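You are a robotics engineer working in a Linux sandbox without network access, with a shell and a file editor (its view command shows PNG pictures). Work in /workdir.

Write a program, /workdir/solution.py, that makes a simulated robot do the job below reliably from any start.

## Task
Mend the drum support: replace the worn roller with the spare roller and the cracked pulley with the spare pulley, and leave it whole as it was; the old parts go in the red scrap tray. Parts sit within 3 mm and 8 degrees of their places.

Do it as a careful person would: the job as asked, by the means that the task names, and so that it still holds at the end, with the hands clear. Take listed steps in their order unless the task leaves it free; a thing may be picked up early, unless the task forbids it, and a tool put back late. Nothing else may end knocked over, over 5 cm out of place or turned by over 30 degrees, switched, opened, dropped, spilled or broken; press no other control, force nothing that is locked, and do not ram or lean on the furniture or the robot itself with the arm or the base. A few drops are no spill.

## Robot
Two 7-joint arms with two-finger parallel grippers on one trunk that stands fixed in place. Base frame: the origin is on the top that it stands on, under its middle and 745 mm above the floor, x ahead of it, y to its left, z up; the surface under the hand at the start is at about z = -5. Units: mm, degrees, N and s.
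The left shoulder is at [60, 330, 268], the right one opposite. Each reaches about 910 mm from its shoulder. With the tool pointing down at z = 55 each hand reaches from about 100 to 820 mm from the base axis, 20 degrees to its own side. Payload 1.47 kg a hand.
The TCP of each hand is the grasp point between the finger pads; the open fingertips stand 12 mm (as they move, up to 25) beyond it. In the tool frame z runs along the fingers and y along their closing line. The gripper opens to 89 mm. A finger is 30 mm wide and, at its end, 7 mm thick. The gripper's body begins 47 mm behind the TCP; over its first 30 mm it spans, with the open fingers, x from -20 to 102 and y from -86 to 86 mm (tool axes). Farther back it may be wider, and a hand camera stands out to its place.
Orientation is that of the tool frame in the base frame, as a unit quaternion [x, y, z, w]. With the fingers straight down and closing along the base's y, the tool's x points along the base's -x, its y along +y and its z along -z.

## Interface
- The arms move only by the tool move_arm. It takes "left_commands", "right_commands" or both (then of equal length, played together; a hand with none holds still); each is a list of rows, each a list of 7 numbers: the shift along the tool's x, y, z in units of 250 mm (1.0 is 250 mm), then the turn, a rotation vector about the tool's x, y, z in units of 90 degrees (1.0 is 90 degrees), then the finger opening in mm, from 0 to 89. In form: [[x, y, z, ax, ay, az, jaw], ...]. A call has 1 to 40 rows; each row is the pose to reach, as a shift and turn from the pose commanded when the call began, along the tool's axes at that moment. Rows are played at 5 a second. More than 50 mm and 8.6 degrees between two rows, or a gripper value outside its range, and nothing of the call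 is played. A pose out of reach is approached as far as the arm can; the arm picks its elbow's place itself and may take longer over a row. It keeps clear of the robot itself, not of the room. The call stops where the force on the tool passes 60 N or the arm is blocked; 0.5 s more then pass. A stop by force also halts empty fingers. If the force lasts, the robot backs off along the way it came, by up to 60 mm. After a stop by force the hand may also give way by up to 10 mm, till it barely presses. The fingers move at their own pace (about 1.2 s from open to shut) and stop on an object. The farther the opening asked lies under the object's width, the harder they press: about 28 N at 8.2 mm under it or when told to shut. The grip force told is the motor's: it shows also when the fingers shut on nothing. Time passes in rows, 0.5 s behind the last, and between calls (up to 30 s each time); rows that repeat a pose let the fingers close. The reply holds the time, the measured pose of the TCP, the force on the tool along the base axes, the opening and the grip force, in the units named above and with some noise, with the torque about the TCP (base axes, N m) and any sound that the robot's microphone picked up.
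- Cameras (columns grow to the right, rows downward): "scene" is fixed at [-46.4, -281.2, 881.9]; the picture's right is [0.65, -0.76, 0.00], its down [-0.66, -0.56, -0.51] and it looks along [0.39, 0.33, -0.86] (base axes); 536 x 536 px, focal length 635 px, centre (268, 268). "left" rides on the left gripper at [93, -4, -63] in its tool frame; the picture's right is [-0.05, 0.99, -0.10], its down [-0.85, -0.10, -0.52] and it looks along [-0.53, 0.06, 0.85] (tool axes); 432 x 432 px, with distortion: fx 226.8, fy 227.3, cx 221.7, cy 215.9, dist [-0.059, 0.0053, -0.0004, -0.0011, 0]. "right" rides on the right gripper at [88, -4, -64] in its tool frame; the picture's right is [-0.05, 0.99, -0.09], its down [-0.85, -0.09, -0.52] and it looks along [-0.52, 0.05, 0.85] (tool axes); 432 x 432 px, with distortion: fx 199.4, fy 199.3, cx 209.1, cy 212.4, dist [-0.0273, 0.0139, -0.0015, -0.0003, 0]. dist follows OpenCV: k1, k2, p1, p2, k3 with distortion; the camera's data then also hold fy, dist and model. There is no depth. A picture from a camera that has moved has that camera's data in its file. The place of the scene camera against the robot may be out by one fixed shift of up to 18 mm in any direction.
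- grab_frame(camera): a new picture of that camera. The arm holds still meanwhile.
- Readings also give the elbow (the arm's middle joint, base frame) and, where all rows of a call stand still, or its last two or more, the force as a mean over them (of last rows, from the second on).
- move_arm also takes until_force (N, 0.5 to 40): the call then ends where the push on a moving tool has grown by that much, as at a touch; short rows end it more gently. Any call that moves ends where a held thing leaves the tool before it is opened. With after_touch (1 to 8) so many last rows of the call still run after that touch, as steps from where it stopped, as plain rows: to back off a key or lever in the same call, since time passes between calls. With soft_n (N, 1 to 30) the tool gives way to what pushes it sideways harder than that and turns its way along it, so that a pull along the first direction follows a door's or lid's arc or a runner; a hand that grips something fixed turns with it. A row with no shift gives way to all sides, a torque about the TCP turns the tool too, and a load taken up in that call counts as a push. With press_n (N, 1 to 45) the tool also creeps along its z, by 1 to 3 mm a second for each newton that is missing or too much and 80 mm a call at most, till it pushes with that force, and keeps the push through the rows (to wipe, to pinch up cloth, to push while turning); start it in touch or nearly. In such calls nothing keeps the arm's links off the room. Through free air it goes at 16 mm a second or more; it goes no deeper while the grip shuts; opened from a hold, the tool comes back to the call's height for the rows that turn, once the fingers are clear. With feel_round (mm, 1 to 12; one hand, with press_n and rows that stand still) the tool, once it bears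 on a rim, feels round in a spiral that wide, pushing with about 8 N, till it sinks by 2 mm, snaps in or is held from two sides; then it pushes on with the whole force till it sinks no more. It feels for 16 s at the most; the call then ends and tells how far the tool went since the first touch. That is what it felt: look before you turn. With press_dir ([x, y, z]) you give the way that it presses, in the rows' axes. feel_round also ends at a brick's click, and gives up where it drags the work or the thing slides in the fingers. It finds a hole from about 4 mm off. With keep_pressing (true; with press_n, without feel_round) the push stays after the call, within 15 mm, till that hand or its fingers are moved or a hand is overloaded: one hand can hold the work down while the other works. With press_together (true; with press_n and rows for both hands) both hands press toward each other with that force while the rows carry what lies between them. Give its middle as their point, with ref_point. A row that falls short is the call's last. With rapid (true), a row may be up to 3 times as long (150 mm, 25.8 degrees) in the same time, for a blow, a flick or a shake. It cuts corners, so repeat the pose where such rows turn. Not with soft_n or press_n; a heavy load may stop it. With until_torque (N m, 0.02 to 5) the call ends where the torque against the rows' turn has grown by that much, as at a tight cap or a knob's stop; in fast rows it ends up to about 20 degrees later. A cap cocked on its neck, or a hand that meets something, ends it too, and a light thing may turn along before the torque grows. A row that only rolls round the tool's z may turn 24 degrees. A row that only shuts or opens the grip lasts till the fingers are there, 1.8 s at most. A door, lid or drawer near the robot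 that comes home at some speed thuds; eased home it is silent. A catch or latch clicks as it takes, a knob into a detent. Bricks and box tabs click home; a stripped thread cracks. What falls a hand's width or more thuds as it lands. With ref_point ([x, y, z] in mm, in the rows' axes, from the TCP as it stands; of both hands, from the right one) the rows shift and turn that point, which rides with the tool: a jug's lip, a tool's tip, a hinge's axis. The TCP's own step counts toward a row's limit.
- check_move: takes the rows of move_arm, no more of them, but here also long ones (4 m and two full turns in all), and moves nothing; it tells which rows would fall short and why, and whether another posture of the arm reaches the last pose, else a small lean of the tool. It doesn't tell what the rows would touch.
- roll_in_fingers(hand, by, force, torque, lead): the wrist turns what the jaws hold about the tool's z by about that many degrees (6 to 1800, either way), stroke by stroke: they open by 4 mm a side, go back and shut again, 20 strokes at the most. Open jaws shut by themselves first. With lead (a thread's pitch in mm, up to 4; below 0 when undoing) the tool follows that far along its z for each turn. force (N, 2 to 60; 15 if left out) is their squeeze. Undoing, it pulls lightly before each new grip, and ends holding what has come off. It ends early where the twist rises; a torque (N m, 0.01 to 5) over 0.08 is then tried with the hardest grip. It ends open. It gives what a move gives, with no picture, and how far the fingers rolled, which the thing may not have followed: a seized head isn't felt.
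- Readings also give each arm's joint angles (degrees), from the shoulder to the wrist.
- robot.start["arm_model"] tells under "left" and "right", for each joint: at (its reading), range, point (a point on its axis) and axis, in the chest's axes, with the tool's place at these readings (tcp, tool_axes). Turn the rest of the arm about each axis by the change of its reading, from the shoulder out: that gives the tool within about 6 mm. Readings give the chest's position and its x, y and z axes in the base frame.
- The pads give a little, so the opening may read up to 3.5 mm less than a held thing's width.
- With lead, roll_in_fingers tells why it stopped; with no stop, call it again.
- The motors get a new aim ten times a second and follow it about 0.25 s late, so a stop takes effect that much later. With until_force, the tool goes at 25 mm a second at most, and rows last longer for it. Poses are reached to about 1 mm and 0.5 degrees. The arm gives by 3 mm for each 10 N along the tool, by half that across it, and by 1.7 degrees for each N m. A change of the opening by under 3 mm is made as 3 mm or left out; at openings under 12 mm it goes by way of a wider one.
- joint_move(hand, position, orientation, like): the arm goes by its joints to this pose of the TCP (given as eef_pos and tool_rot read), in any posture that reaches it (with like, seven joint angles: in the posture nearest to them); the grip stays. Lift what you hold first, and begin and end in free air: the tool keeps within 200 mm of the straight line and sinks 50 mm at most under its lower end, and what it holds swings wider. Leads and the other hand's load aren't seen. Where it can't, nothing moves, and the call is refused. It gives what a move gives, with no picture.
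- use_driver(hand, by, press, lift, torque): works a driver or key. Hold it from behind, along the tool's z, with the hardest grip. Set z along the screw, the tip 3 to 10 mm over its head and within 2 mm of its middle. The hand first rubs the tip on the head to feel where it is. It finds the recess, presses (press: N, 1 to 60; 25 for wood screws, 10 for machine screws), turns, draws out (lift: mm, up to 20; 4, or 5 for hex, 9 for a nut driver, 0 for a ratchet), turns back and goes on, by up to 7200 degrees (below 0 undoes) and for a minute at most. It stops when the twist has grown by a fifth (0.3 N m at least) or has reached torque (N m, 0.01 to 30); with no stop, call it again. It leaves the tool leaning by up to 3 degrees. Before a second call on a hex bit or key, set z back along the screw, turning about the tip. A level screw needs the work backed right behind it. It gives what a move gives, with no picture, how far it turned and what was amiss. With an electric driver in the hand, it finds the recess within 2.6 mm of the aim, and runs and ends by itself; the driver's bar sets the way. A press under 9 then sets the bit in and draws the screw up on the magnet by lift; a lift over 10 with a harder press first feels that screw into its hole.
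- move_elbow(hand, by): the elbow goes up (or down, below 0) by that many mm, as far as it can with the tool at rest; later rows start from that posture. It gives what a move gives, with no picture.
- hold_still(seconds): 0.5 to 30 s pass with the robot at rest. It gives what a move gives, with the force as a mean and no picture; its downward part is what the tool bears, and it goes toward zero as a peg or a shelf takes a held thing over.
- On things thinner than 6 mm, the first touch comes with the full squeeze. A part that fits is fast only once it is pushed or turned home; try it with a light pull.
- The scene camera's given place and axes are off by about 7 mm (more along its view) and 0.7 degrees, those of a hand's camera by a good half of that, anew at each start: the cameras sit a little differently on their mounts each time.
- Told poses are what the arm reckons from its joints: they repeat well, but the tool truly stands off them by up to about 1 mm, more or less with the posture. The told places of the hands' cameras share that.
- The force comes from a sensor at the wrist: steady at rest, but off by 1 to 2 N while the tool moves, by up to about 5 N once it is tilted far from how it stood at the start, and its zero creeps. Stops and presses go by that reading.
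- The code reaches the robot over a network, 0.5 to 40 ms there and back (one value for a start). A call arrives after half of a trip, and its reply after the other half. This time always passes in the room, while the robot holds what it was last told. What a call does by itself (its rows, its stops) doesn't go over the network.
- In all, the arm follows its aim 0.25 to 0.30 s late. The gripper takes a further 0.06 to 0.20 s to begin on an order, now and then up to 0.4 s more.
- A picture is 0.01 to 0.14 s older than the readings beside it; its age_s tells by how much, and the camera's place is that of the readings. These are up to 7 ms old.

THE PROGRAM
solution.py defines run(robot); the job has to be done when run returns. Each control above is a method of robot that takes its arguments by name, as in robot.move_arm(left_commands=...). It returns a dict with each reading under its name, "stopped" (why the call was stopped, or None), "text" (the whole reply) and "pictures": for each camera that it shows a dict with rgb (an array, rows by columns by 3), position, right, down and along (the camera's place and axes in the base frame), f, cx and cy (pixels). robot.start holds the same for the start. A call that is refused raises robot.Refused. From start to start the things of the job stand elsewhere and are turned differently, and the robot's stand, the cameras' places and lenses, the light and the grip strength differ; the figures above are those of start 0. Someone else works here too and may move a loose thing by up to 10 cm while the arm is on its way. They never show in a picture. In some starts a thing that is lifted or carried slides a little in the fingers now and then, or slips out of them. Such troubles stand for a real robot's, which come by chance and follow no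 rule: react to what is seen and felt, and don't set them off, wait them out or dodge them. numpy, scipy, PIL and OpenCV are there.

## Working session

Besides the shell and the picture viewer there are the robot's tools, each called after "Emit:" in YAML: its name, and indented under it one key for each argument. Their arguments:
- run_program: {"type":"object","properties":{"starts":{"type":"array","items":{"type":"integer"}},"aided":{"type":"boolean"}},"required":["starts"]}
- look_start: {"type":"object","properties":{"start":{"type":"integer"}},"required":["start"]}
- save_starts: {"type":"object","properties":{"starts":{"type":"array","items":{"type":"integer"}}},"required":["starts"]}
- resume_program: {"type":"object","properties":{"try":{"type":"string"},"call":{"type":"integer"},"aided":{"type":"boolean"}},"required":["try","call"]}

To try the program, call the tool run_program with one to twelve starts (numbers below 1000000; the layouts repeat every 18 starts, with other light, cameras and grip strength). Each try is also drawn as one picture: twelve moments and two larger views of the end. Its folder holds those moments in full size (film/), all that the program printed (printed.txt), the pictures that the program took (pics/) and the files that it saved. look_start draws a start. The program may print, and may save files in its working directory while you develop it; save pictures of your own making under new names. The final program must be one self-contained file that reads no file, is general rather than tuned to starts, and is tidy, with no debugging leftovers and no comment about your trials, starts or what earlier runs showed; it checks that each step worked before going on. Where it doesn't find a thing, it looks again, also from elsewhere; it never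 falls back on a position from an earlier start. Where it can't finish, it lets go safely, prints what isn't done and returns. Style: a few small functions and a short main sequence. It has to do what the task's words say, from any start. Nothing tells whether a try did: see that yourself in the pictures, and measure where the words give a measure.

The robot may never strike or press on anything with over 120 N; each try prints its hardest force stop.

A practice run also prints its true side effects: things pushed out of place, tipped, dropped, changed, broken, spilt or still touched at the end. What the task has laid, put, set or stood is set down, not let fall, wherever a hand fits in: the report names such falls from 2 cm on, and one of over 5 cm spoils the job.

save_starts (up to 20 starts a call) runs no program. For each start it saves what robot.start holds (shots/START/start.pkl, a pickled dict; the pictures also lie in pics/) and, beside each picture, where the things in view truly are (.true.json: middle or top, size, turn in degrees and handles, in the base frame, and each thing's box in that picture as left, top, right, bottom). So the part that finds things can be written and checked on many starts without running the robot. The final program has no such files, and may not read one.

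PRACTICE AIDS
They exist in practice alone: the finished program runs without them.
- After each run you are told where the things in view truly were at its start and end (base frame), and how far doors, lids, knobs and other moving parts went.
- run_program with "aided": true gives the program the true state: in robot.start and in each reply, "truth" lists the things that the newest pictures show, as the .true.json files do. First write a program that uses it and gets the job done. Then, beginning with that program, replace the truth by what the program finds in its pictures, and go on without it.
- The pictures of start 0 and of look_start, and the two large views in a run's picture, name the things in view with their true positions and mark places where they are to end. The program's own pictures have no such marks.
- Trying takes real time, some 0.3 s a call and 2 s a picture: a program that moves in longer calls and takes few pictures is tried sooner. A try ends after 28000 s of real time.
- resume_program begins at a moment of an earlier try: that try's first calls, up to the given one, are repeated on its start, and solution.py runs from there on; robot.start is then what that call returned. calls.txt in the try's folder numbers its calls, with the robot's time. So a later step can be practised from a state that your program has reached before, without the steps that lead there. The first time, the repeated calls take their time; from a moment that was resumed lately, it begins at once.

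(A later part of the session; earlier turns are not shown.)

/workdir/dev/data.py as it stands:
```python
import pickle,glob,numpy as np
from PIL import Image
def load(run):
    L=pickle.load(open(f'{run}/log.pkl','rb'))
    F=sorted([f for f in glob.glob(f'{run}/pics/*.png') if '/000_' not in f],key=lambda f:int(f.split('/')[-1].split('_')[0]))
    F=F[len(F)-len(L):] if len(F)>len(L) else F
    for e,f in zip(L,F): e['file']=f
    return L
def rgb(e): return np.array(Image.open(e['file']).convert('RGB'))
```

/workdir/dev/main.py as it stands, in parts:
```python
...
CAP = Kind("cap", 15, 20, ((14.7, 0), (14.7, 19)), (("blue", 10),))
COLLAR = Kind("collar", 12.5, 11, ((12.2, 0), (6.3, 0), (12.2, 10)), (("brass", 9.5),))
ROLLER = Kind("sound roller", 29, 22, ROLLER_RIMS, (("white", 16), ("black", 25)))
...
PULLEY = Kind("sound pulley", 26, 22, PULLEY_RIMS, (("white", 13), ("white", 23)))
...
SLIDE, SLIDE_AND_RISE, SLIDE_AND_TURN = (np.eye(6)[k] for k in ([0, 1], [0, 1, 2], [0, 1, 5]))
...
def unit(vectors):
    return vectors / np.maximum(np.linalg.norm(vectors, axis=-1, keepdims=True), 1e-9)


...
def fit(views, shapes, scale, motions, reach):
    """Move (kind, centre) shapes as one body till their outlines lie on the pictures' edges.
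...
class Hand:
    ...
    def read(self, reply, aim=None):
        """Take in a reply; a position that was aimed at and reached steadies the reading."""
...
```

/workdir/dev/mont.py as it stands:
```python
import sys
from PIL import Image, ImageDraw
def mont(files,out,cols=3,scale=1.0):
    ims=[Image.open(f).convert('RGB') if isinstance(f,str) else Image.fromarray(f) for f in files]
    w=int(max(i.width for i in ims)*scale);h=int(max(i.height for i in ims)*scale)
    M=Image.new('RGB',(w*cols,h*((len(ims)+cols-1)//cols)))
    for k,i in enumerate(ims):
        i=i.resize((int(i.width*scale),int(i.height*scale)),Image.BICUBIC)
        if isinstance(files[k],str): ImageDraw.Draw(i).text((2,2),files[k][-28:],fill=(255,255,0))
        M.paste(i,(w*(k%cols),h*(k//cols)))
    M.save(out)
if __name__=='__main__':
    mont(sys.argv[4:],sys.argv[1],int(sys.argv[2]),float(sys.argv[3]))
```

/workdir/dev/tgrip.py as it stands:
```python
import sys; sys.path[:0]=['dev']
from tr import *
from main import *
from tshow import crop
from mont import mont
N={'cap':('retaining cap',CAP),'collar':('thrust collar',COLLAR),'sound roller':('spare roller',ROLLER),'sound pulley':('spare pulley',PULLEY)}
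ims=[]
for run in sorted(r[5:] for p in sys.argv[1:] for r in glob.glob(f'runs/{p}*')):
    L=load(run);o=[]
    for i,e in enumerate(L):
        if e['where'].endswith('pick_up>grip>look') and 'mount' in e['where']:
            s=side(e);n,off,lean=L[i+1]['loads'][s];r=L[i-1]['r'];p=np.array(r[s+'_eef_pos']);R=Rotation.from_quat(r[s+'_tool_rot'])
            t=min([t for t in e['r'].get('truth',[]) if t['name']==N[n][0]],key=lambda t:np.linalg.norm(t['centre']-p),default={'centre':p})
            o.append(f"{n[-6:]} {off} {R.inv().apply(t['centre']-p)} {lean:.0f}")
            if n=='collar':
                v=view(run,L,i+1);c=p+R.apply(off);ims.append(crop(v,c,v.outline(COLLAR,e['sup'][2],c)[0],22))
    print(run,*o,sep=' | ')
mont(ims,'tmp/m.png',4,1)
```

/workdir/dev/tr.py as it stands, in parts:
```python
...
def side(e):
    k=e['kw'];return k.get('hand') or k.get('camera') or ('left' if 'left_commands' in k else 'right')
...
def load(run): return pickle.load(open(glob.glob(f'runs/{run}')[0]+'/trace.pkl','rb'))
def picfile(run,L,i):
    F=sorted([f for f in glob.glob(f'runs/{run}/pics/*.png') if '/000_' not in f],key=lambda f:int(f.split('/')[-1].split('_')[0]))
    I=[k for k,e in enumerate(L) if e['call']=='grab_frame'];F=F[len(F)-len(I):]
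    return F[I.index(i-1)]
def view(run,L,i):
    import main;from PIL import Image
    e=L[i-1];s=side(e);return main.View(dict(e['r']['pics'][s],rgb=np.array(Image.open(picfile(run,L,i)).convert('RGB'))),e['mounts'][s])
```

```bash
cd /workdir && sed -n 496,562p dev/main.py; python3 dev/tgrip.py 016
```

```text
def locate_support(job, hand):
    """See where the support stands now: it is loose on its board."""
    support = job.support
    for height, turn in ((150, 0), (220, 40), (300, 0)):
        view = hand.look_at(support.point(0, up=SHAFT_TOP[0]), height, support.yaw, 22, turn)
        seen = match_support(view, support, support.origin, 250, 0.04)
        if seen:
            seen.scale = support.scale
            motion, _ = fit([view], seen.tops(), seen.scale, SLIDE_AND_TURN, 1.5)
            pivot = np.mean([centre for _, centre in seen.tops()], 0)
            support.origin = pivot + motion[:3] + turned(motion[5], seen.origin - pivot)
            support.yaw = seen.yaw + motion[5]
            return view
    raise Setback("the support is not to be seen as it should be")


def line_up(job, hand, seat, z):
    """Bring the load, or else the empty fingers, over a shaft, with the TCP at height z."""
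    support = job.support
    yaw = hand.easy_yaw(support.point(seat * SPACING), support.yaw)
    offset = pointing_down(yaw, hand.load_lean).apply(hand.load_offset) if hand.load else 0

    def aim():
        return at_height(support.point(seat * SPACING) - offset, z)

    hand.travel(aim(), yaw, hand.load_lean)
    hand.feel_to(aim())
    shift, score = fit([hand.look()], support.shapes(), support.scale, SLIDE, 1.5)
    if score > 0.15 and np.linalg.norm(shift) < 3:
        support.origin = support.origin + shift[:3]
    hand.move(aim(), yaw, hand.load_lean)


# ---------------------------------------------------------------- finding loose things

def search(job, point, height, slant):
    """Views of a point, then of its surroundings, then of the whole board, each with its aim."""
    support = job.support
    back, along, up = support.local(point)
    around = [(along + a, back + b) for a, b in ((0, 0), (0, -110), (-110, 0), (110, 0), (0, 110))]
    board = [(a, b) for a in (-300, 0, 300) for b in (-80, 60)]
    yield job.hand_for(point).look_at(point, height, support.yaw, slant), point
    for index, (a, b) in enumerate(around + board):
        aim = support.point(np.clip(a, -360, 360), np.clip(b, -150, 90), up)
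        yield job.hand_for(aim).look_at(aim, 320, support.yaw, turn=0 if index % 2 else 50), aim


def spot(job, view, part, near, reach):
    """The centre of the likeliest such part in a view that is none of the other known parts."""
    support, kind = job.support, part.kind
    others = [centre for other, centre in support.shapes() if other is kind]
    others += [other.centre for other in job.loose if other.kind is kind and other is not part]
    best, best_score = None, 0.42
    for level in LEVELS:
        z = support.point(0, up=level + kind.height / 2)[2]
        for _, centre in view.sightings(kind, support.scale, at_height(near, z), reach)[:8]:
            ray = unit(centre - view.eye)
            known = any(np.linalg.norm(np.cross(other - centre, ray)) < 18 for other in others)
            if support.bears(centre, level) and not known:
                shift, score = fit([view], [(kind, centre)], support.scale, SLIDE, 1.5)
                if score > best_score:
                    best, best_score = centre + shift[:3], score
    return best


def find(job, part):
016_start13 | roller [ 0.7  0.4 13.4] [ 0.1  0.1 15. ] 0 | pulley [-0.2  0.  13.9] [-0.4 -0.3 15.3] 0 | collar [-0.3  0.3 20.9] [ 0.2  0.8 22.1] -0 | cap [-0.9  0.3 17. ] [-0.   0.3 17.6] 0 | cap [ 0.4  0.4 16.6] [ 0.   0.5 17.2] 0
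016_start15 | roller [ 0.4 -0.1 13.2] [-1.6 -0.1 13.1] 0 | pulley [-0.4  1.  13.9] [4.9 0.6 9.9] 10
016_start2 | roller [ 0.6  0.  13.3] [-0.8 -0.1 13.6] 0 | pulley [ 0.6 -0.1 14.2] [ 0.3 -0.8 14.7] -0 | collar [-0.6  0.3 21.1] [-0.  -0.1 21.3] 0 | cap [ 0.2 -0.1 16.5] [ 0.4  0.3 15.8] -0 | cap [-0.5  0.1 17. ] [-0.3 -0.7 16.6] 0
016_start21 | roller [ 0.3  0.4 13.1] [-1.6  0.4 13.6] 0 | pulley [-0.4 -0.2 13.8] [ 0.3 -0.3 14.2] -0 | pulley [ 0.5  0.2 14. ] [ 0.8 -0.4 14.6] -0 | collar [-0.9 -0.1 21. ] [-0.7 -0.2 21.1] 0 | cap [-0.3  0.2 16.6] [ 0.1  0.3 17. ] 0 | cap [-0.3  0.2 16.6] [-0.  -0.2 16.8] 0
016_start22 | roller [ 0.8 -0.2 13.3] [-0.4  0.  14. ] -0 | pulley [-0.1 -0.1 14.5] [-0.6  0.6 15.5] -0 | collar [ 0.1 -0.8 21.6] [ 0.1  0.4 22.6] -0 | cap [ 0.9 -1.  16.8] [ 0.2 -0.6 17.5] -0 | cap [ 0.  -0.5 17. ] [-0.3  0.1 17.8] 0
016_start23 | roller [ 1.1  0.  13.5] [ 0.   0.3 13.5] -0 | pulley [-0.  -0.2 14.8] [-0.7 -0.7 15. ] 0 | collar [-1.  -0.  21.2] [-0.8 -0.9 20.9] 0 | collar [-0.1 -0.3 21.2] [ 0.1 -0.9 21.1] -0 | cap [ 0.2 -0.1 17.1] [ 0.4 -0.9 17.6] 0 | cap [-0.1 -0.5 16.8] [ 0.2 -0.1 16.7] 0
016_start24 | roller [-0.7 -0.2 11.8] [-1.7  0.4 11.9] 0 | pulley [-1.6 -0.2 12.9] [-1.5  0.  13.4] 0 | collar [-0.8  0.2 20.3] [ 0.4  0.4 20.7] 0 | cap [-0.  -0.3 15.7] [ 1.2 -0.1 15.7] -0 | cap [-0.4 -0.2 16.1] [ 0.8 -0.1 16.3] 0
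016_start7 | roller [ 0.9  0.3 13.2] [ 0.1  0.4 13.4] 0 | pulley [-1.4  0.1 18.7] [-1.7 -0.1 19.2] 16 | collar [-0.6 -0.1 21.3] [-0.3 -0.2 21.5] 0 | cap [-0.1 -0.2 16.6] [-0.2  0.7 16.9] -0 | cap [-0.8  0.1 16.8] [-1.4 -0.4 17.1] 0
```

```bash
cd /workdir && python3 dev/tr.py 016_start15 212 250; echo; python3 dev/tr.py 016_start21 216 262
```

```text
212 travel>move r [ 301.4 -223.1  263.2] F [-0.3  0.   0.1] g 86.8  
213 search>look_at>look r [316.5  34.1   5.6] 1.33 
214 travel>swing r [ 302.3 -428.5  156. ] F [-0.1  0.  -0.2] g 88.7  
215 travel>move r [ 302.  -428.5  144.9] F [-0.2  0.   0.1] g 88.7  
216 find>look_at>look r [316.5  34.1   5.6] 1.33 
217 pick_up>choose_grasp>reaches r [316.5  34.1   5.6] 1.33 ['every row is in reach']
218 travel>move r [ 294.6 -387.7  116.1] F [-0.3  0.1  0. ] g 60.8  
219 take>pick_up>look r [316.5  34.1   5.6] 1.33 
220 pick_up>move r [ 294.4 -388.8  116.1] F [-0.3  0.   0. ] g 60.8  
221 grip>feel_to r [ 293.8 -389.2   21.6] F [-0.2  0.   0.1] g 60.8 {'until_force': 5} 
222 grip>set_jaw r [ 295.1 -389.9   21.9] F [ 0.2 -0.1  0.7] g 48.7  
223 pick_up>grip>look r [316.5  34.1   5.6] 1.33 
224 rise>move r [ 294.2 -389.1  116. ] F [-0.3 -0.1 -0.3] g 48.7  
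225 rise>move r [ 294.3 -389.7  156.3] F [-0.2 -0.1 -0.3] g 48.7  
226 travel>swing r [340.5  18.5 156.1] F [-0.2 -0.2 -0.3] g 48.7  
227 travel>move r [340.9  17.  147.4] F [-0.2  0.  -0.2] g 48.7  
228 locate_support>look_at>look r [316.5  34.1   5.6] 1.33 
229 travel>move r [313.6  34.7 116.2] F [ 0.   0.  -0.2] g 48.7  
230 line_up>feel_to r [314.7  33.6  93.3] F [-0.1  0.1 -0.1] g 48.7 {'until_force': 4} 
231 thread>line_up>look r [317.   33.5   5.6] 1.45 
232 line_up>move r [311.9  34.1  94.2] F [-0.1  0.2 -0.3] g 48.7  
233 thread>feel_to r [312.7  34.   81.9] F [0.  0.1 0.5] g 48.7 {'until_force': 4} 
234 thread>press r [308.5  37.5  81.6] F [ 1.1 -0.7  6.7] g 48.7 {'press_n': 8, 'feel_round': 5} ['the right tool went since the first touch: [-5.1, 2.1, -0.2]']
235 thread>press r [307.7  37.4  81.7] F [0.5 0.1 3.6] g 48.7 {'press_n': 5} 
236 thread>press r [308.3  38.   81.7] F [ 0.  -0.9  8.8] g 48.7 {'press_n': 8} 
237 rise>move r [306.9  36.2 111. ] F [ 0.  -0.1 -0.3] g 48.7  
238 rise>move r [307.   36.4 155.7] F [ 0.   0.1 -0.4] g 48.7  
239 rest>swing r [ 368.7 -254.8  239.8] F [ 0.   0.3 -0.5] g 48.7  
240 travel>swing l [236.4  35.9 192.9] F [0.1 0.7 0.1] g 88.7  
241 travel>move l [236.6  36.4 192.5] F [0.4 0.4 0.2] g 88.7  
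242 park>look_at>look l [315.3  33.3   5.6] 1.45 
243 rest>swing l [354.4 323.7 240.4] F [ 0.4  0.3 -0.2] g 88.7  
244 travel>swing r [226.3  45.7 156.5] F [ 0.1  0.1 -0.4] g 48.7  
245 travel>move r [226.5  45.1 116.4] F [ 0.   0.1 -0.3] g 48.7  
246 set_down>feel_to r [225.9  45.2  44.8] F [-0.3 -0.2  0.9] g 48.7 {'until_force': 4} 
247 rise>move r [226.   45.2 116.3] F [-0.2  0.2 -0.4] g 48.7  
248 rise>move r [226.6  46.  155.2] F [ 0.   0.  -0.1] g 48.7  
249 rest>swing r [ 369.3 -254.8  239.9] F [-0.1  0.3 -0.4] g 48.7  
250 travel>swing l [236.3  35.8 192.6] F [ 0.8  0.6 -0.3] g 88.7  

216 travel>move r [ 298.9 -360.7  152.2] F [0.1 0.4 0.2] g 88.8  
217 find>look_at>look r [290.8  69.7   4.9] -1.74 
218 pick_up>choose_grasp>reaches r [290.8  69.7   4.9] -1.74 ['every row is in reach']
219 rise>move r [ 298.9 -360.8  155.7] F [-0.1  0.3  0. ] g 60.7  
220 travel>swing r [ 281.1 -324.7  155.9] F [0.1 0.5 0.1] g 60.7  
221 travel>move r [ 280.8 -325.2  115.8] F [0.2 0.4 0.2] g 60.7  
222 take>pick_up>look r [290.8  69.7   4.9] -1.74 
223 pick_up>move r [ 281.7 -324.1  115.8] F [0.2 0.4 0.3] g 60.7  
224 grip>feel_to r [ 280.8 -324.2   29. ] F [0.1 0.4 0.1] g 60.7 {'until_force': 5} 
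225 grip>set_jaw r [ 280.7 -324.2   29.2] F [-0.3  0.1  0.8] g 48.8  
226 pick_up>grip>look r [290.8  69.7   4.9] -1.74 
227 rise>move r [ 281.3 -324.5  116.4] F [-0.1  0.2 -0.4] g 48.8  
228 rise>move r [ 281.1 -324.5  156.2] F [-0.1  0.4 -0.2] g 48.8  
229 travel>swing r [314.2  52.3 156.4] F [ 0.2  0.3 -0.2] g 48.8  
230 travel>move r [314.6  51.3 147.6] F [ 0.2  0.4 -0.1] g 48.8  
231 locate_support>look_at>look r [290.8  69.7   4.9] -1.74 
232 travel>move r [290.9  69.1 115.8] F [ 0.4  0.5 -0.2] g 48.8  
233 line_up>feel_to r [290.6  69.3  93.8] F [-0.2  0.5 -0.2] g 48.8 {'until_force': 4} 
234 thread>line_up>look r [290.9  69.    4.9] -1.66 
235 line_up>move r [290.5  69.5  93.4] F [-0.1  0.1 -0.1] g 48.8  
236 thread>feel_to r [290.4  69.7  62.1] F [0.  0.3 0.6] g 48.8 {'until_force': 4} 
237 thread>press r [290.3  69.5  62.1] F [0.7 0.6 3.5] g 48.8 {'press_n': 5} 
238 thread>press r [290.7  70.   62. ] F [-0.2  0.7  7.1] g 48.8 {'press_n': 8} 
239 rise>move r [289.3  68.8 111.5] F [ 0.1  0.5 -0.4] g 48.8  
240 rise>move r [289.4  68.4 156. ] F [ 0.1  0.4 -0.4] g 48.8  
241 rest>swing r [ 328.4 -225.3  239.4] F [-0.1  0.7 -0.3] g 48.8  
242 travel>swing l [210.9  76.3 191.6] F [ 0.5 -0.3  0.1] g 88.8  
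243 travel>move l [210.9  76.3 191.5] F [ 0.6 -0.1  0.1] g 88.8  
244 park>look_at>look l [290.3  69.2   4.9] -1.66 
245 rest>swing l [346.1 361.  240.4] F [ 0.2 -0.5  0.3] g 88.8  
246 travel>swing r [203.7 100.4 155.9] F [ 0.2  0.1 -0.4] g 48.8  
247 travel>move r [204.4 100.2 115.9] F [ 0.   0.2 -0.1] g 48.8  
248 set_down>feel_to r [204.3 100.   46.6] F [0.2 0.3 0.3] g 48.8 {'until_force': 4} 
249 rise>move r [204.6 100.6 116.1] F [-0.1  0.3 -0.5] g 48.8  
250 rise>move r [204.  100.1 155.8] F [-0.1  0.3 -0.3] g 48.8  
251 rest>swing r [ 328.3 -224.8  239.5] F [-0.1  0.5 -0.3] g 48.8  
252 travel>swing l [209.9  76.2 192.1] F [ 0.5 -0.2  0.2] g 88.8  
253 travel>move l [211.1  76.4 192. ] F [0.6 0.  0.1] g 88.8  
254 park>look_at>look l [290.3  69.2   4.9] -1.66 
255 rest>swing l [346.3 360.7 240. ] F [ 0.5 -0.2  0.1] g 88.8  
256 travel>swing r [319. -75. 229.] F [-1.7  2.6 -1.9] g 38.1  ['heard: thud', 'stopped (right hand): the held thing left the tool; the comm']
257 travel>swing r [ 350.8 -100.1  162.5] F [-0.1  0.5  0.1] g 38.1  
258 travel>move r [351.7 -99.4 162.7] F [-0.1  0.2  0.2] g 88.4  
259 search>look_at>look r [290.3  69.2   4.9] -1.66 
260 travel>move r [ 379.2 -172.5  152.5] F [-0.1  0.4  0.1] g 88.4  
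261 find>look_at>look r [290.3  69.2   4.9] -1.66 
262 pick_up>choose_grasp>reaches r [290.3  69.2   4.9] -1.66 ['every row is in reach']
```

```bash
cd /workdir && cat > tmp/a.py <<'E'
import sys; sys.path[:0]=['dev']
from tr import *
from main import *
from tshow import crop
from mont import mont
from PIL import Image
ims=[]
for run,calls in (('016_start15',(216,219,223,228,231,242)),('016_start21',(222,226,231,234,244,254))):
    L=load(run)
    for i in calls:
        e=L[i-1];s=side(e)
        j=i-2
        while s+'_eef_pos' not in L[j]['r']: j-=1
        r=L[j]['r'];p=np.array(r['right_eef_pos']);R=Rotation.from_quat(r['right_tool_rot'])
        for t in e['r'].get('truth',[]):
            if t['name']=='spare pulley': print(run,i,{k:v for k,v in t.items() if k not in('name','box')},R.inv().apply(t['centre']-p))
        ims.append(Image.open(picfile(run,L,i)).convert('RGB'))
    print(e['sup'])
W=Image.new('RGB',(432*4,432*3))
for k,im in enumerate(ims):W.paste(im,(432*(k%4),432*(k//4)))
W.save('tmp/m.png')
E
python3 tmp/a.py
```

```text
016_start15 216 {'centre': [295.0, -385.0, 11.0], 'size': [49.0, 49.0, 21.0], 'yaw': -97.0, 'tilt': 11, 'foot_top_z': [-4.0, 27.0]} [ 44.7   1.9 133.7]
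016_start15 219 {'centre': [295.0, -385.0, 11.0], 'size': [49.0, 49.0, 21.0], 'yaw': -97.0, 'tilt': 11, 'foot_top_z': [-4.0, 27.0]} [  3.2   0.1 105.1]
016_start15 223 {'centre': [296.0, -385.0, 12.0], 'size': [49.0, 49.0, 21.0], 'yaw': -95.0, 'tilt': 11, 'foot_top_z': [-4.0, 27.0]} [4.9 0.6 9.9]
016_start15 228 {'centre': [337.0, 20.0, 137.0], 'size': [49.0, 49.0, 21.0], 'yaw': -35.0, 'tilt': 11, 'foot_top_z': [122.0, 152.0]} [ 4.9  0.3 10.4]
016_start15 231 {'centre': [312.0, 36.0, 82.0], 'size': [49.0, 49.0, 21.0], 'yaw': -35.0, 'tilt': 2, 'foot_top_z': [71.0, 94.0]} [ 5.4  0.5 10.6]
016_start15 242 {'centre': [367.0, -252.0, 229.0], 'size': [49.0, 49.0, 21.0], 'yaw': -53.0, 'tilt': 1, 'foot_top_z': [218.0, 240.0]} [ 4.8 -0.  10.2]
(array([315.3,  33.3,   5.6]), np.float64(1.4458083698929332), np.float64(0.9334940352888863))
016_start21 222 {'centre': [281.0, -325.0, 15.0], 'size': [49.0, 49.0, 21.0], 'yaw': -62.0, 'tilt': 0, 'foot_top_z': [5.0, 26.0]} [  0.2   0.4 100.8]
016_start21 226 {'centre': [281.0, -324.0, 15.0], 'size': [49.0, 49.0, 21.0], 'yaw': -62.0, 'tilt': 0, 'foot_top_z': [5.0, 26.0]} [ 0.3 -0.3 14.2]
016_start21 231 {'centre': [315.0, 52.0, 121.0], 'size': [49.0, 49.0, 21.0], 'yaw': 85.0, 'tilt': 1, 'foot_top_z': [110.0, 132.0]} [ 0.2  0.7 26.6]
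016_start21 234 {'centre': [291.0, 70.0, 68.0], 'size': [49.0, 49.0, 21.0], 'yaw': 86.0, 'tilt': 1, 'foot_top_z': [57.0, 78.0]} [ 0.   0.9 25.8]
016_start21 244 {'centre': [329.0, -224.0, 213.0], 'size': [49.0, 49.0, 21.0], 'yaw': 79.0, 'tilt': 1, 'foot_top_z': [203.0, 224.0]} [ 0.3  0.8 26.7]
016_start21 254 {'centre': [329.0, -224.0, 214.0], 'size': [49.0, 49.0, 21.0], 'yaw': 78.0, 'tilt': 1, 'foot_top_z': [203.0, 224.0]} [-0.1  0.7 25.8]
(array([290.3,  69.2,   4.9]), np.float64(-1.659202923534002), np.float64(0.9436713321516884))
```

View /workdir/tmp/m.png

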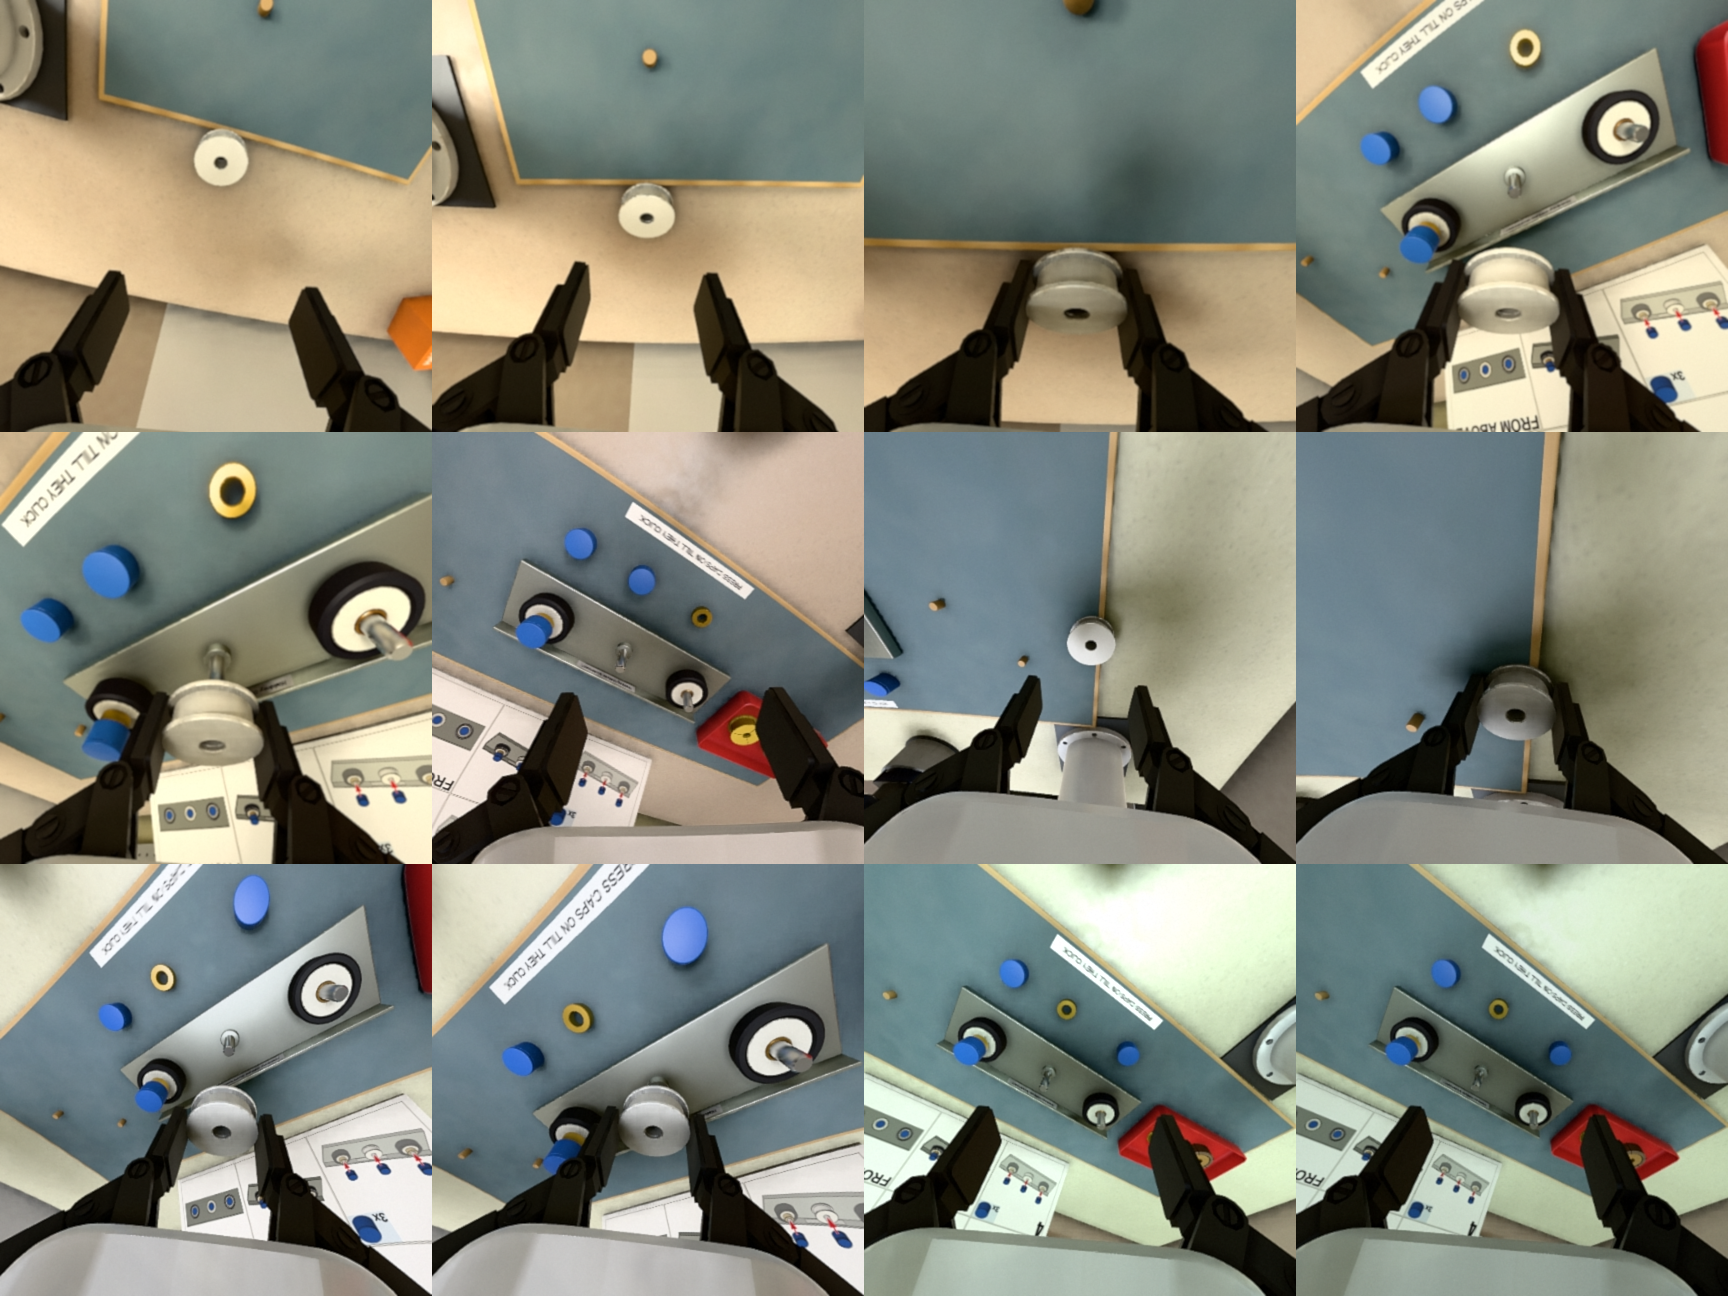

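```bash
cd /workdir && cat > dev/tload.py <<'E'
import sys; sys.path[:0]=['dev']
from tr import *
from main import *
N={'cap':('retaining cap',CAP),'collar':('thrust collar',COLLAR),'sound roller':('spare roller',ROLLER),'sound pulley':('spare pulley',PULLEY)}
RISE=np.eye(6)[[2]]
for run in sorted(r[5:] for p in sys.argv[1:] for r in glob.glob(f'runs/{p}*')):
    L=load(run);print(run)
    for i,e in enumerate(L):
        g=e['where'].endswith('pick_up>grip>look') and 'mount' in e['where'];h=e['where'].endswith('thread>line_up>look')
        if g or h:
            s=side(e);n,off,lean=L[i+1]['loads'][s];r=L[i-1]['r'];p=np.array(r[s+'_eef_pos']);R=Rotation.from_quat(r[s+'_tool_rot'])
            t=min([t for t in e['r'].get('truth',[]) if t['name']==N[n][0]],key=lambda t:np.linalg.norm(t['centre']-p),default={'centre':p})
            v=view(run,L,i+1);c=p+R.apply(off);k=N[n][1];sc=e['sup'][2]
            m,s1=fit([v],[(k,c)],sc,SLIDE if g else RISE*7,2)
            c1=c+m[:3];ray=unit(c1-v.eye);ac=R.apply([0,1,0])
            M=np.array([np.r_[2*ray,0,0,0],np.r_[np.cross(ray,ac)/3,0,0,0],np.r_[ac/4,0,0,0],np.r_[0,0,0,3*ac]])
            m2,s2=fit([v],[(k,c1)],sc,M,4)
            print(' ','grip ' if g else 'hover',n[-6:].ljust(6),'true',R.inv().apply(t['centre']-p),t.get('tilt'),'likely',R.inv().apply(c1-p),'%.2f'%s1,'free',R.inv().apply(c1+m2[:3]-p),'%.0f %.2f'%(m2[3:]@ac,s2),'<<<' if s2>s1+.1 else '')
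E
python3 dev/tload.py 016
```

```text
016_start13
  grip  roller true [ 0.1  0.1 15. ] 0 likely [ 0.9  0.3 13.4] 0.53 free [ 0.2  0.4 14. ] -0 0.54 
  hover roller true [-0.6 -0.7 14.3] 1 likely [ 0.7  0.4 14.2] 0.58 free [ 0.2  0.  14.6] -2 0.69 <<<
  grip  pulley true [-0.4 -0.3 15.3] 0 likely [-0.4 -0.1 13.9] 0.59 free [-1.9  0.  15.1] -2 0.66 
  hover pulley true [-0.5 -0.2 15.1] 0 likely [-0.2  0.  14.8] 0.60 free [-0.1  0.1 14.7] -1 0.65 
  grip  collar true [ 0.2  0.8 22.1] 0 likely [-0.3  0.4 20.9] 0.69 free [-2.   0.4 22.2] -4 0.71 
  hover collar true [ 0.4  0.1 22. ] 0 likely [-0.3  0.3 22.7] 0.54 free [-0.8  0.4 22.9] -3 0.56 
  grip  cap    true [-0.   0.3 17.6] 0 likely [-0.8  0.1 17. ] 0.41 free [-0.7  0.2 16.8] 2 0.42 
  hover cap    true [-0.4  0.8 17.7] 0 likely [-0.9  0.3 18.2] 0.53 free [-0.3  0.5 17.7] -1 0.57 
  grip  cap    true [ 0.   0.5 17.2] 0 likely [ 0.9  0.3 16.6] 0.54 free [ 0.5  0.3 16.6] -2 0.57 
  hover cap    true [ 0.5  0.1 17.4] 0 likely [ 0.4  0.4 16.7] 0.56 free [ 0.5  0.3 16.2] 3 0.61 
016_start15
  grip  roller true [-1.6 -0.1 13.1] 0 likely [ 0.2 -0.3 13.2] 0.66 free [-0.4 -0.3 13.6] -1 0.67 
  hover roller true [-1.5  0.3 14. ] 0 likely [ 0.4 -0.1 13.5] 0.66 free [-0.8 -0.2 14.2] -2 0.70 
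  grip  pulley true [4.9 0.6 9.9] 11 likely [ 0.2  0.3 13.9] 0.38 free [ 5.2  0.1 10.6] 12 0.65 <<<
  hover pulley true [ 5.4  0.5 10.6] 2 likely [-0.3  1.  14.7] 0.51 free [-0.3  0.3 14.7] 0 0.56 
016_start2
  grip  roller true [-0.8 -0.1 13.6] 0 likely [ 0.4  0.2 13.3] 0.66 free [-0.4  0.2 13.7] -1 0.71 
  hover roller true [-1.1 -0.8 12.9] 0 likely [ 0.6  0.  13. ] 0.64 free [-0.5 -0.1 13.7] -1 0.68 
  grip  pulley true [ 0.3 -0.8 14.7] 0 likely [ 0.8 -0.2 14.2] 0.56 free [-2.  -0.2 15.9] -2 0.63 
  hover pulley true [-1.1 -0.8 14.4] 0 likely [ 0.6 -0.1 14.5] 0.64 free [-0.2  0.  15. ] -1 0.67 
  grip  collar true [-0.  -0.1 21.3] 0 likely [-0.6  0.  21.1] 0.65 free [-1.   0.  21.4] -3 0.67 
  hover collar true [-0.7 -0.5 21. ] 0 likely [-0.6  0.3 20.7] 0.55 free [-1.3  0.1 21.4] -2 0.56 
  grip  cap    true [ 0.4  0.3 15.8] 0 likely [ 0.1  0.1 16.5] 0.60 free [ 0.4  0.3 16.1] -2 0.65 
  hover cap    true [ 0.2 -0.6 16.6] 0 likely [ 0.2 -0.1 16.3] 0.61 free [ 0.5 -0.  15.7] 3 0.63 
  grip  cap    true [-0.3 -0.7 16.6] 0 likely [-0.5 -0.  17. ] 0.61 free [-0.5  0.1 17. ] -3 0.66 
  hover cap    true [-0.8 -0.9 17.1] 0 likely [-0.5  0.1 16.9] 0.58 free [-0.5 -0.3 16.7] 2 0.64 
016_start21
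  grip  roller true [-1.6  0.4 13.6] 0 likely [ 0.2  0.4 13.1] 0.68 free [-0.4  0.4 13.4] -1 0.71 
  hover roller true [-1.5  0.1 13.4] 0 likely [ 0.3  0.4 12.9] 0.65 free [-0.8  0.1 13.7] -1 0.69 
  grip  pulley true [ 0.3 -0.3 14.2] 0 likely [-0.  -0.  13.8] 0.63 free [-0.6 -0.  14.3] -2 0.65 
  hover pulley true [ 0.   0.9 25.8] 1 likely [-0.4 -0.1 26.9] 0.64 free [ 0.4  0.3 26. ] -1 0.73 
  grip  pulley true [ 0.8 -0.4 14.6] 180 likely [ 0.9  0.1 14. ] 0.71 free [-0.1  0.1 14.9] -2 0.75 
  hover pulley true [ 0.3  0.2 14.6] 180 likely [ 0.5  0.2 14.5] 0.65 free [ 0.9  0.1 14. ] -1 0.67 
  grip  collar true [-0.7 -0.2 21.1] 0 likely [-1.1 -0.2 21. ] 0.67 free [-1.2 -0.2 21. ] -3 0.69 
  hover collar true [-0.1 -0.1 20.8] 1 likely [-0.9 -0.1 21.2] 0.52 free [-0.7 -0.2 21. ] -2 0.54 
  grip  cap    true [ 0.1  0.3 17. ] 0 likely [-0.2 -0.  16.6] 0.52 free [ 0.8  0.3 15.6] -2 0.55 
  hover cap    true [ 0.7  0.1 16.6] 0 likely [-0.3  0.2 17. ] 0.52 free [ 0.2 -0.2 16.4] 3 0.60 
  grip  cap    true [-0.  -0.2 16.8] 1 likely [-0.6  0.  16.6] 0.51 free [ 0.5  0.3 15.2] -1 0.58 
  hover cap    true [-1.2 -0.3 15.1] 2 likely [-0.3  0.2 14.6] 0.53 free [-1.3 -0.4 15.2] 4 0.59 
016_start22
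  grip  roller true [-0.4  0.  14. ] 0 likely [ 1.  -0.3 13.3] 0.57 free [ 0.7 -0.3 13.6] 0 0.57 
  hover roller true [-0.7  0.1 14. ] 0 likely [ 0.8 -0.2 14.2] 0.65 free [ 0.3 -0.1 14.6] -1 0.67 
  grip  pulley true [-0.6  0.6 15.5] 0 likely [ 0.2 -0.2 14.5] 0.59 free [-1.8 -0.3 16.1] -2 0.66 
  hover pulley true [-0.7 -0.3 15. ] 0 likely [-0.1 -0.1 15.2] 0.66 free [-1.   0.1 15.9] -1 0.69 
  grip  collar true [ 0.1  0.4 22.6] 0 likely [ 0.6 -0.4 21.6] 0.66 free [ 1.4 -0.4 20.9] -2 0.66 
  hover collar true [-0.1  0.1 22.2] 0 likely [ 0.1 -0.8 22.7] 0.50 free [ 4.3 -0.8 18.7] 5 0.52 
  grip  cap    true [ 0.2 -0.6 17.5] 0 likely [ 1.1 -1.  16.8] 0.53 free [ 0.9 -0.9 17. ] -2 0.54 
  hover cap    true [ 0.  -0.4 16.7] 0 likely [ 0.9 -1.  16.4] 0.48 free [ 1.4 -0.2 15.9] 3 0.56 
  grip  cap    true [-0.3  0.1 17.8] 0 likely [ 0.1 -0.5 17. ] 0.55 free [ 0.2 -0.3 17. ] -3 0.58 
  hover cap    true [-0.4 -0.5 17.6] 0 likely [ 0.  -0.5 17.3] 0.55 free [-1.1 -0.8 18.1] 2 0.59 
016_start23
  grip  roller true [ 0.   0.3 13.5] 0 likely [ 1.4 -0.1 13.5] 0.69 free [ 0.5 -0.1 14.1] -1 0.71 
  hover roller true [ 0.2 -0.2 13. ] 0 likely [ 1.1  0.  14. ] 0.63 free [ 0.2 -0.4 14.6] -1 0.68 
  grip  pulley true [-0.7 -0.7 15. ] 0 likely [ 0.5  0.  14.8] 0.61 free [-1.8 -0.1 16.4] -2 0.70 
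  hover pulley true [-0.2 -0.4 14.5] 0 likely [-0.  -0.2 15.6] 0.65 free [ 0.3 -0.1 15.2] -1 0.67 
  grip  collar true [-0.8 -0.9 20.9] 0 likely [-1.3 -0.  21.2] 0.68 free [-2.  -0.  21.7] -2 0.70 
  grip  collar true [ 0.1 -0.9 21.1] 0 likely [ 0.1 -0.3 21.2] 0.66 free [ 0.  -0.3 21.2] -2 0.68 
  hover collar true [ 0.9 -0.5 21.3] 0 likely [-0.1 -0.3 21.6] 0.49 free [ 0.7 -0.3 20.7] -2 0.52 
  grip  cap    true [ 0.4 -0.9 17.6] 0 likely [ 0.7 -0.1 17.1] 0.55 free [-0.2 -0.2 17.9] -1 0.57 
  hover cap    true [-0.1 -0.6 17.5] 0 likely [ 0.2 -0.1 18.1] 0.52 free [-0.1  0.2 18.1] -1 0.56 
  grip  cap    true [ 0.2 -0.1 16.7] 0 likely [-0.2 -0.5 16.8] 0.56 free [ 0.1 -0.4 16.4] -1 0.60 
  hover cap    true [ 0.7 -0.2 16. ] 0 likely [-0.1 -0.5 16.9] 0.57 free [ 0.8 -0.1 15.9] 3 0.62 
016_start24
  grip  roller true [-1.7  0.4 11.9] 0 likely [-0.8 -0.3 11.8] 0.60 free [ 0.4 -0.2 10.7] 0 0.63 
  hover roller true [-1.5 -0.3 11.9] 0 likely [-0.7 -0.2 11.8] 0.61 free [-0.1 -0.1 11.2] -1 0.67 
  grip  pulley true [-1.5  0.  13.4] 0 likely [-1.6 -0.1 13. ] 0.76 free [-1.6 -0.1 12.9] -0 0.76 
  hover pulley true [-1.3 -0.5 13.3] 0 likely [-1.6 -0.2 12.9] 0.63 free [-0.6 -0.  11.9] -1 0.68 
  grip  collar true [ 0.4  0.4 20.7] 0 likely [-1.   0.  20.3] 0.64 free [-1.9  0.1 20.8] -3 0.67 
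  hover collar true [-0.3 -0.4 20.1] 0 likely [-0.8  0.2 20.1] 0.54 free [-1.3 -0.  20.4] -1 0.56 
  grip  cap    true [ 1.2 -0.1 15.7] 0 likely [-0.1 -0.1 15.7] 0.62 free [-0.6 -0.  16. ] -3 0.66 
  hover cap    true [ 0.9 -0.2 15.9] 1 likely [-0.  -0.3 15.8] 0.53 free [-0.6  0.3 16.4] -3 0.60 
  grip  cap    true [ 0.8 -0.1 16.3] 0 likely [-0.2 -0.2 16.1] 0.58 free [-1.  -0.1 16.8] -3 0.64 
  hover cap    true [ 1.  -0.3 15.9] 0 likely [-0.4 -0.2 16.3] 0.57 free [ 0.2 -0.1 15.8] 3 0.60 
016_start7
  grip  roller true [ 0.1  0.4 13.4] 0 likely [ 0.9  0.4 13.2] 0.63 free [ 1.1  0.4 13. ] 0 0.63 
  hover roller true [-0.2  0.1 14. ] 0 likely [ 0.9  0.3 13.3] 0.64 free [ 0.1  0.1 14. ] -1 0.66 
  grip  pulley true [-1.7 -0.1 19.2] 0 likely [-1.3  0.  18.7] 0.71 free [-3.7 -0.1 20.6] -1 0.75 
  hover pulley true [-1.7 -0.1 19.4] 0 likely [-1.2  0.1 19.3] 0.62 free [-6.4 -0.1 23.1] -1 0.65 
  grip  collar true [-0.3 -0.2 21.5] 0 likely [-0.7 -0.1 21.3] 0.69 free [-1.1 -0.1 21.5] -2 0.72 
  hover collar true [-0.5  0.1 21.9] 0 likely [-0.6 -0.1 21. ] 0.53 free [-1.  -0.2 21.4] -2 0.57 
  grip  cap    true [-0.2  0.7 16.9] 0 likely [-0.1 -0.1 16.6] 0.57 free [-0.2 -0.1 16.4] -2 0.61 
  hover cap    true [-0.3  0.1 17.2] 0 likely [-0.1 -0.2 16.1] 0.51 free [ 0.8  0.3 15.4] 3 0.55 
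  grip  cap    true [-1.4 -0.4 17.1] 0 likely [-1.1  0.1 16.8] 0.56 free [-0.8  0.2 16.2] -1 0.59 
  hover cap    true [-2.2  0.3 17.2] 0 likely [-0.8  0.1 16.4] 0.59 free [-0.6 -0.1 16. ] 3 0.63 
```

```bash
cd /workdir && cat > tmp/a.py <<'E'
import sys; sys.path[:0]=['dev']
from tr import *
import os
for run in sorted(glob.glob('runs/*')):
    if not os.path.exists(run+'/trace.pkl'):
        t=open(run+'/printed.txt').read() if os.path.exists(run+'/printed.txt') else ''
        print(run,'no trace',[l[:150] for l in t.split('\n') if 'left the tool' in l or 'slip' in l.lower()][:4]);continue
    try:L=load(run[5:])
    except Exception as x: print(run,x);continue
    out=[]
    for i,e in enumerate(L):
        if isinstance(e,dict) and 'r' in e and 'left the tool' in e['r']['text']:
            s=side(e);out.append((i+1,e['where'][-40:],e['loads'],e['r'][s+'_eef_pos']))
            for f in L[i:i+8]:
                if 'truth' in f['r'] and f['call']=='grab_frame': out.append([(t['name'],t['centre'],t.get('tilt')) for t in f['r']['truth'] if 'centre' in t and t['centre'][2]<30 and any(w in t['name'] for w in('cap','coll','roller','pulley'))]);break
    print(run,*out,sep='\n   ')
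E
python3 tmp/a.py
```

```text
runs/002_start0 no trace []
runs/003_start0 no trace []
runs/004_start0 no trace []
runs/005_start0 no trace []
runs/007_start1 no trace ['GAP cracked pulley 38.5 48.6932215234102 opped in row 6 (left hand): the held thing left the tool; the commanded pose is now the measured one']
runs/007_start2 no trace []
runs/007_start3 no trace []
runs/008_start3 no trace []
runs/009_start3 no trace []
runs/010_start7 no trace []
runs/011_start10 no trace []
runs/011_start13 no trace []
runs/011_start15 no trace []
runs/011_start16 no trace []
runs/011_start18 no trace []
runs/011_start19 no trace []
runs/011_start20 no trace []
runs/011_start4 no trace []
runs/011_start5 no trace []
runs/011_start6 no trace []
runs/011_start8 no trace []
runs/011_start9 no trace []
runs/012_start18 no trace []
runs/012_start19 no trace []
runs/012_start3 no trace []
runs/012_start8 no trace []
runs/013_start36
runs/014_start10
runs/014_start19
runs/014_start7
runs/014_start8
   (81, 'park>set_down>travel>move', {'left': ('collar', array([ 0. , -0. , 20.7]), np.float64(-0.3619130846915657))}, [289.8, 112.7, 121.5])
   [('spare roller', [297.0, -308.0, 18.0], 0), ('spare pulley', [355.0, -239.0, 18.0], 0), ('thrust collar', [292.0, 113.0, 13.0], 0), ('retaining cap', [302.0, 186.0, 17.0], 0), ('roller kit board', [376.0, 88.0, 9.0], 0)]
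   (93, 'park>take>rise>move', {'left': ('collar', array([-2.1, -0.6, 21.2]), np.float64(0.18676402794307279))}, [291.9, 113.3, 100.8])
   [('spare roller', [297.0, -308.0, 18.0], 0), ('spare pulley', [355.0, -239.0, 18.0], 0), ('thrust collar', [292.0, 113.0, 13.0], 0), ('retaining cap', [302.0, 186.0, 17.0], 0), ('roller kit board', [376.0, 88.0, 9.0], 0)]
runs/016_start13
runs/016_start15
runs/016_start2
runs/016_start21
   (256, 'mount>park>set_down>travel>swing', {'right': ('sound pulley', array([-0.4, -0.2, 13.8]), np.float64(-0.12192919049971623))}, [319.0, -75.0, 229.0])
   [('spare pulley', [347.0, -149.0, 15.0], 180), ('thrust collar', [202.0, 44.0, 10.0], 0), ('retaining cap', [201.0, -27.0, 14.0], 0), ('retaining cap', [205.0, 144.0, 14.0], 0), ('worn roller', [295.0, 387.0, 19.0], 0), ('cracked pulley', [300.0, 307.0, 19.0], 0), ('roller kit board', [295.0, 69.0, 6.0], 0)]
runs/016_start22
runs/016_start23
   (252, 'mount>take>rise>move', {'left': ('collar', array([-1. , -0. , 21.2]), np.float64(0.0))}, [263.2, 85.5, 88.9])
   [('thrust collar', [263.0, 83.0, 5.0], 0), ('retaining cap', [286.0, 19.0, 9.0], 0), ('retaining cap', [239.0, 166.0, 9.0], 0), ('worn roller', [310.0, 452.0, 14.0], 0), ('cracked pulley', [332.0, 373.0, 14.0], 0), ('roller kit board', [336.0, 142.0, 1.0], 0)]
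runs/016_start24
runs/016_start7
```

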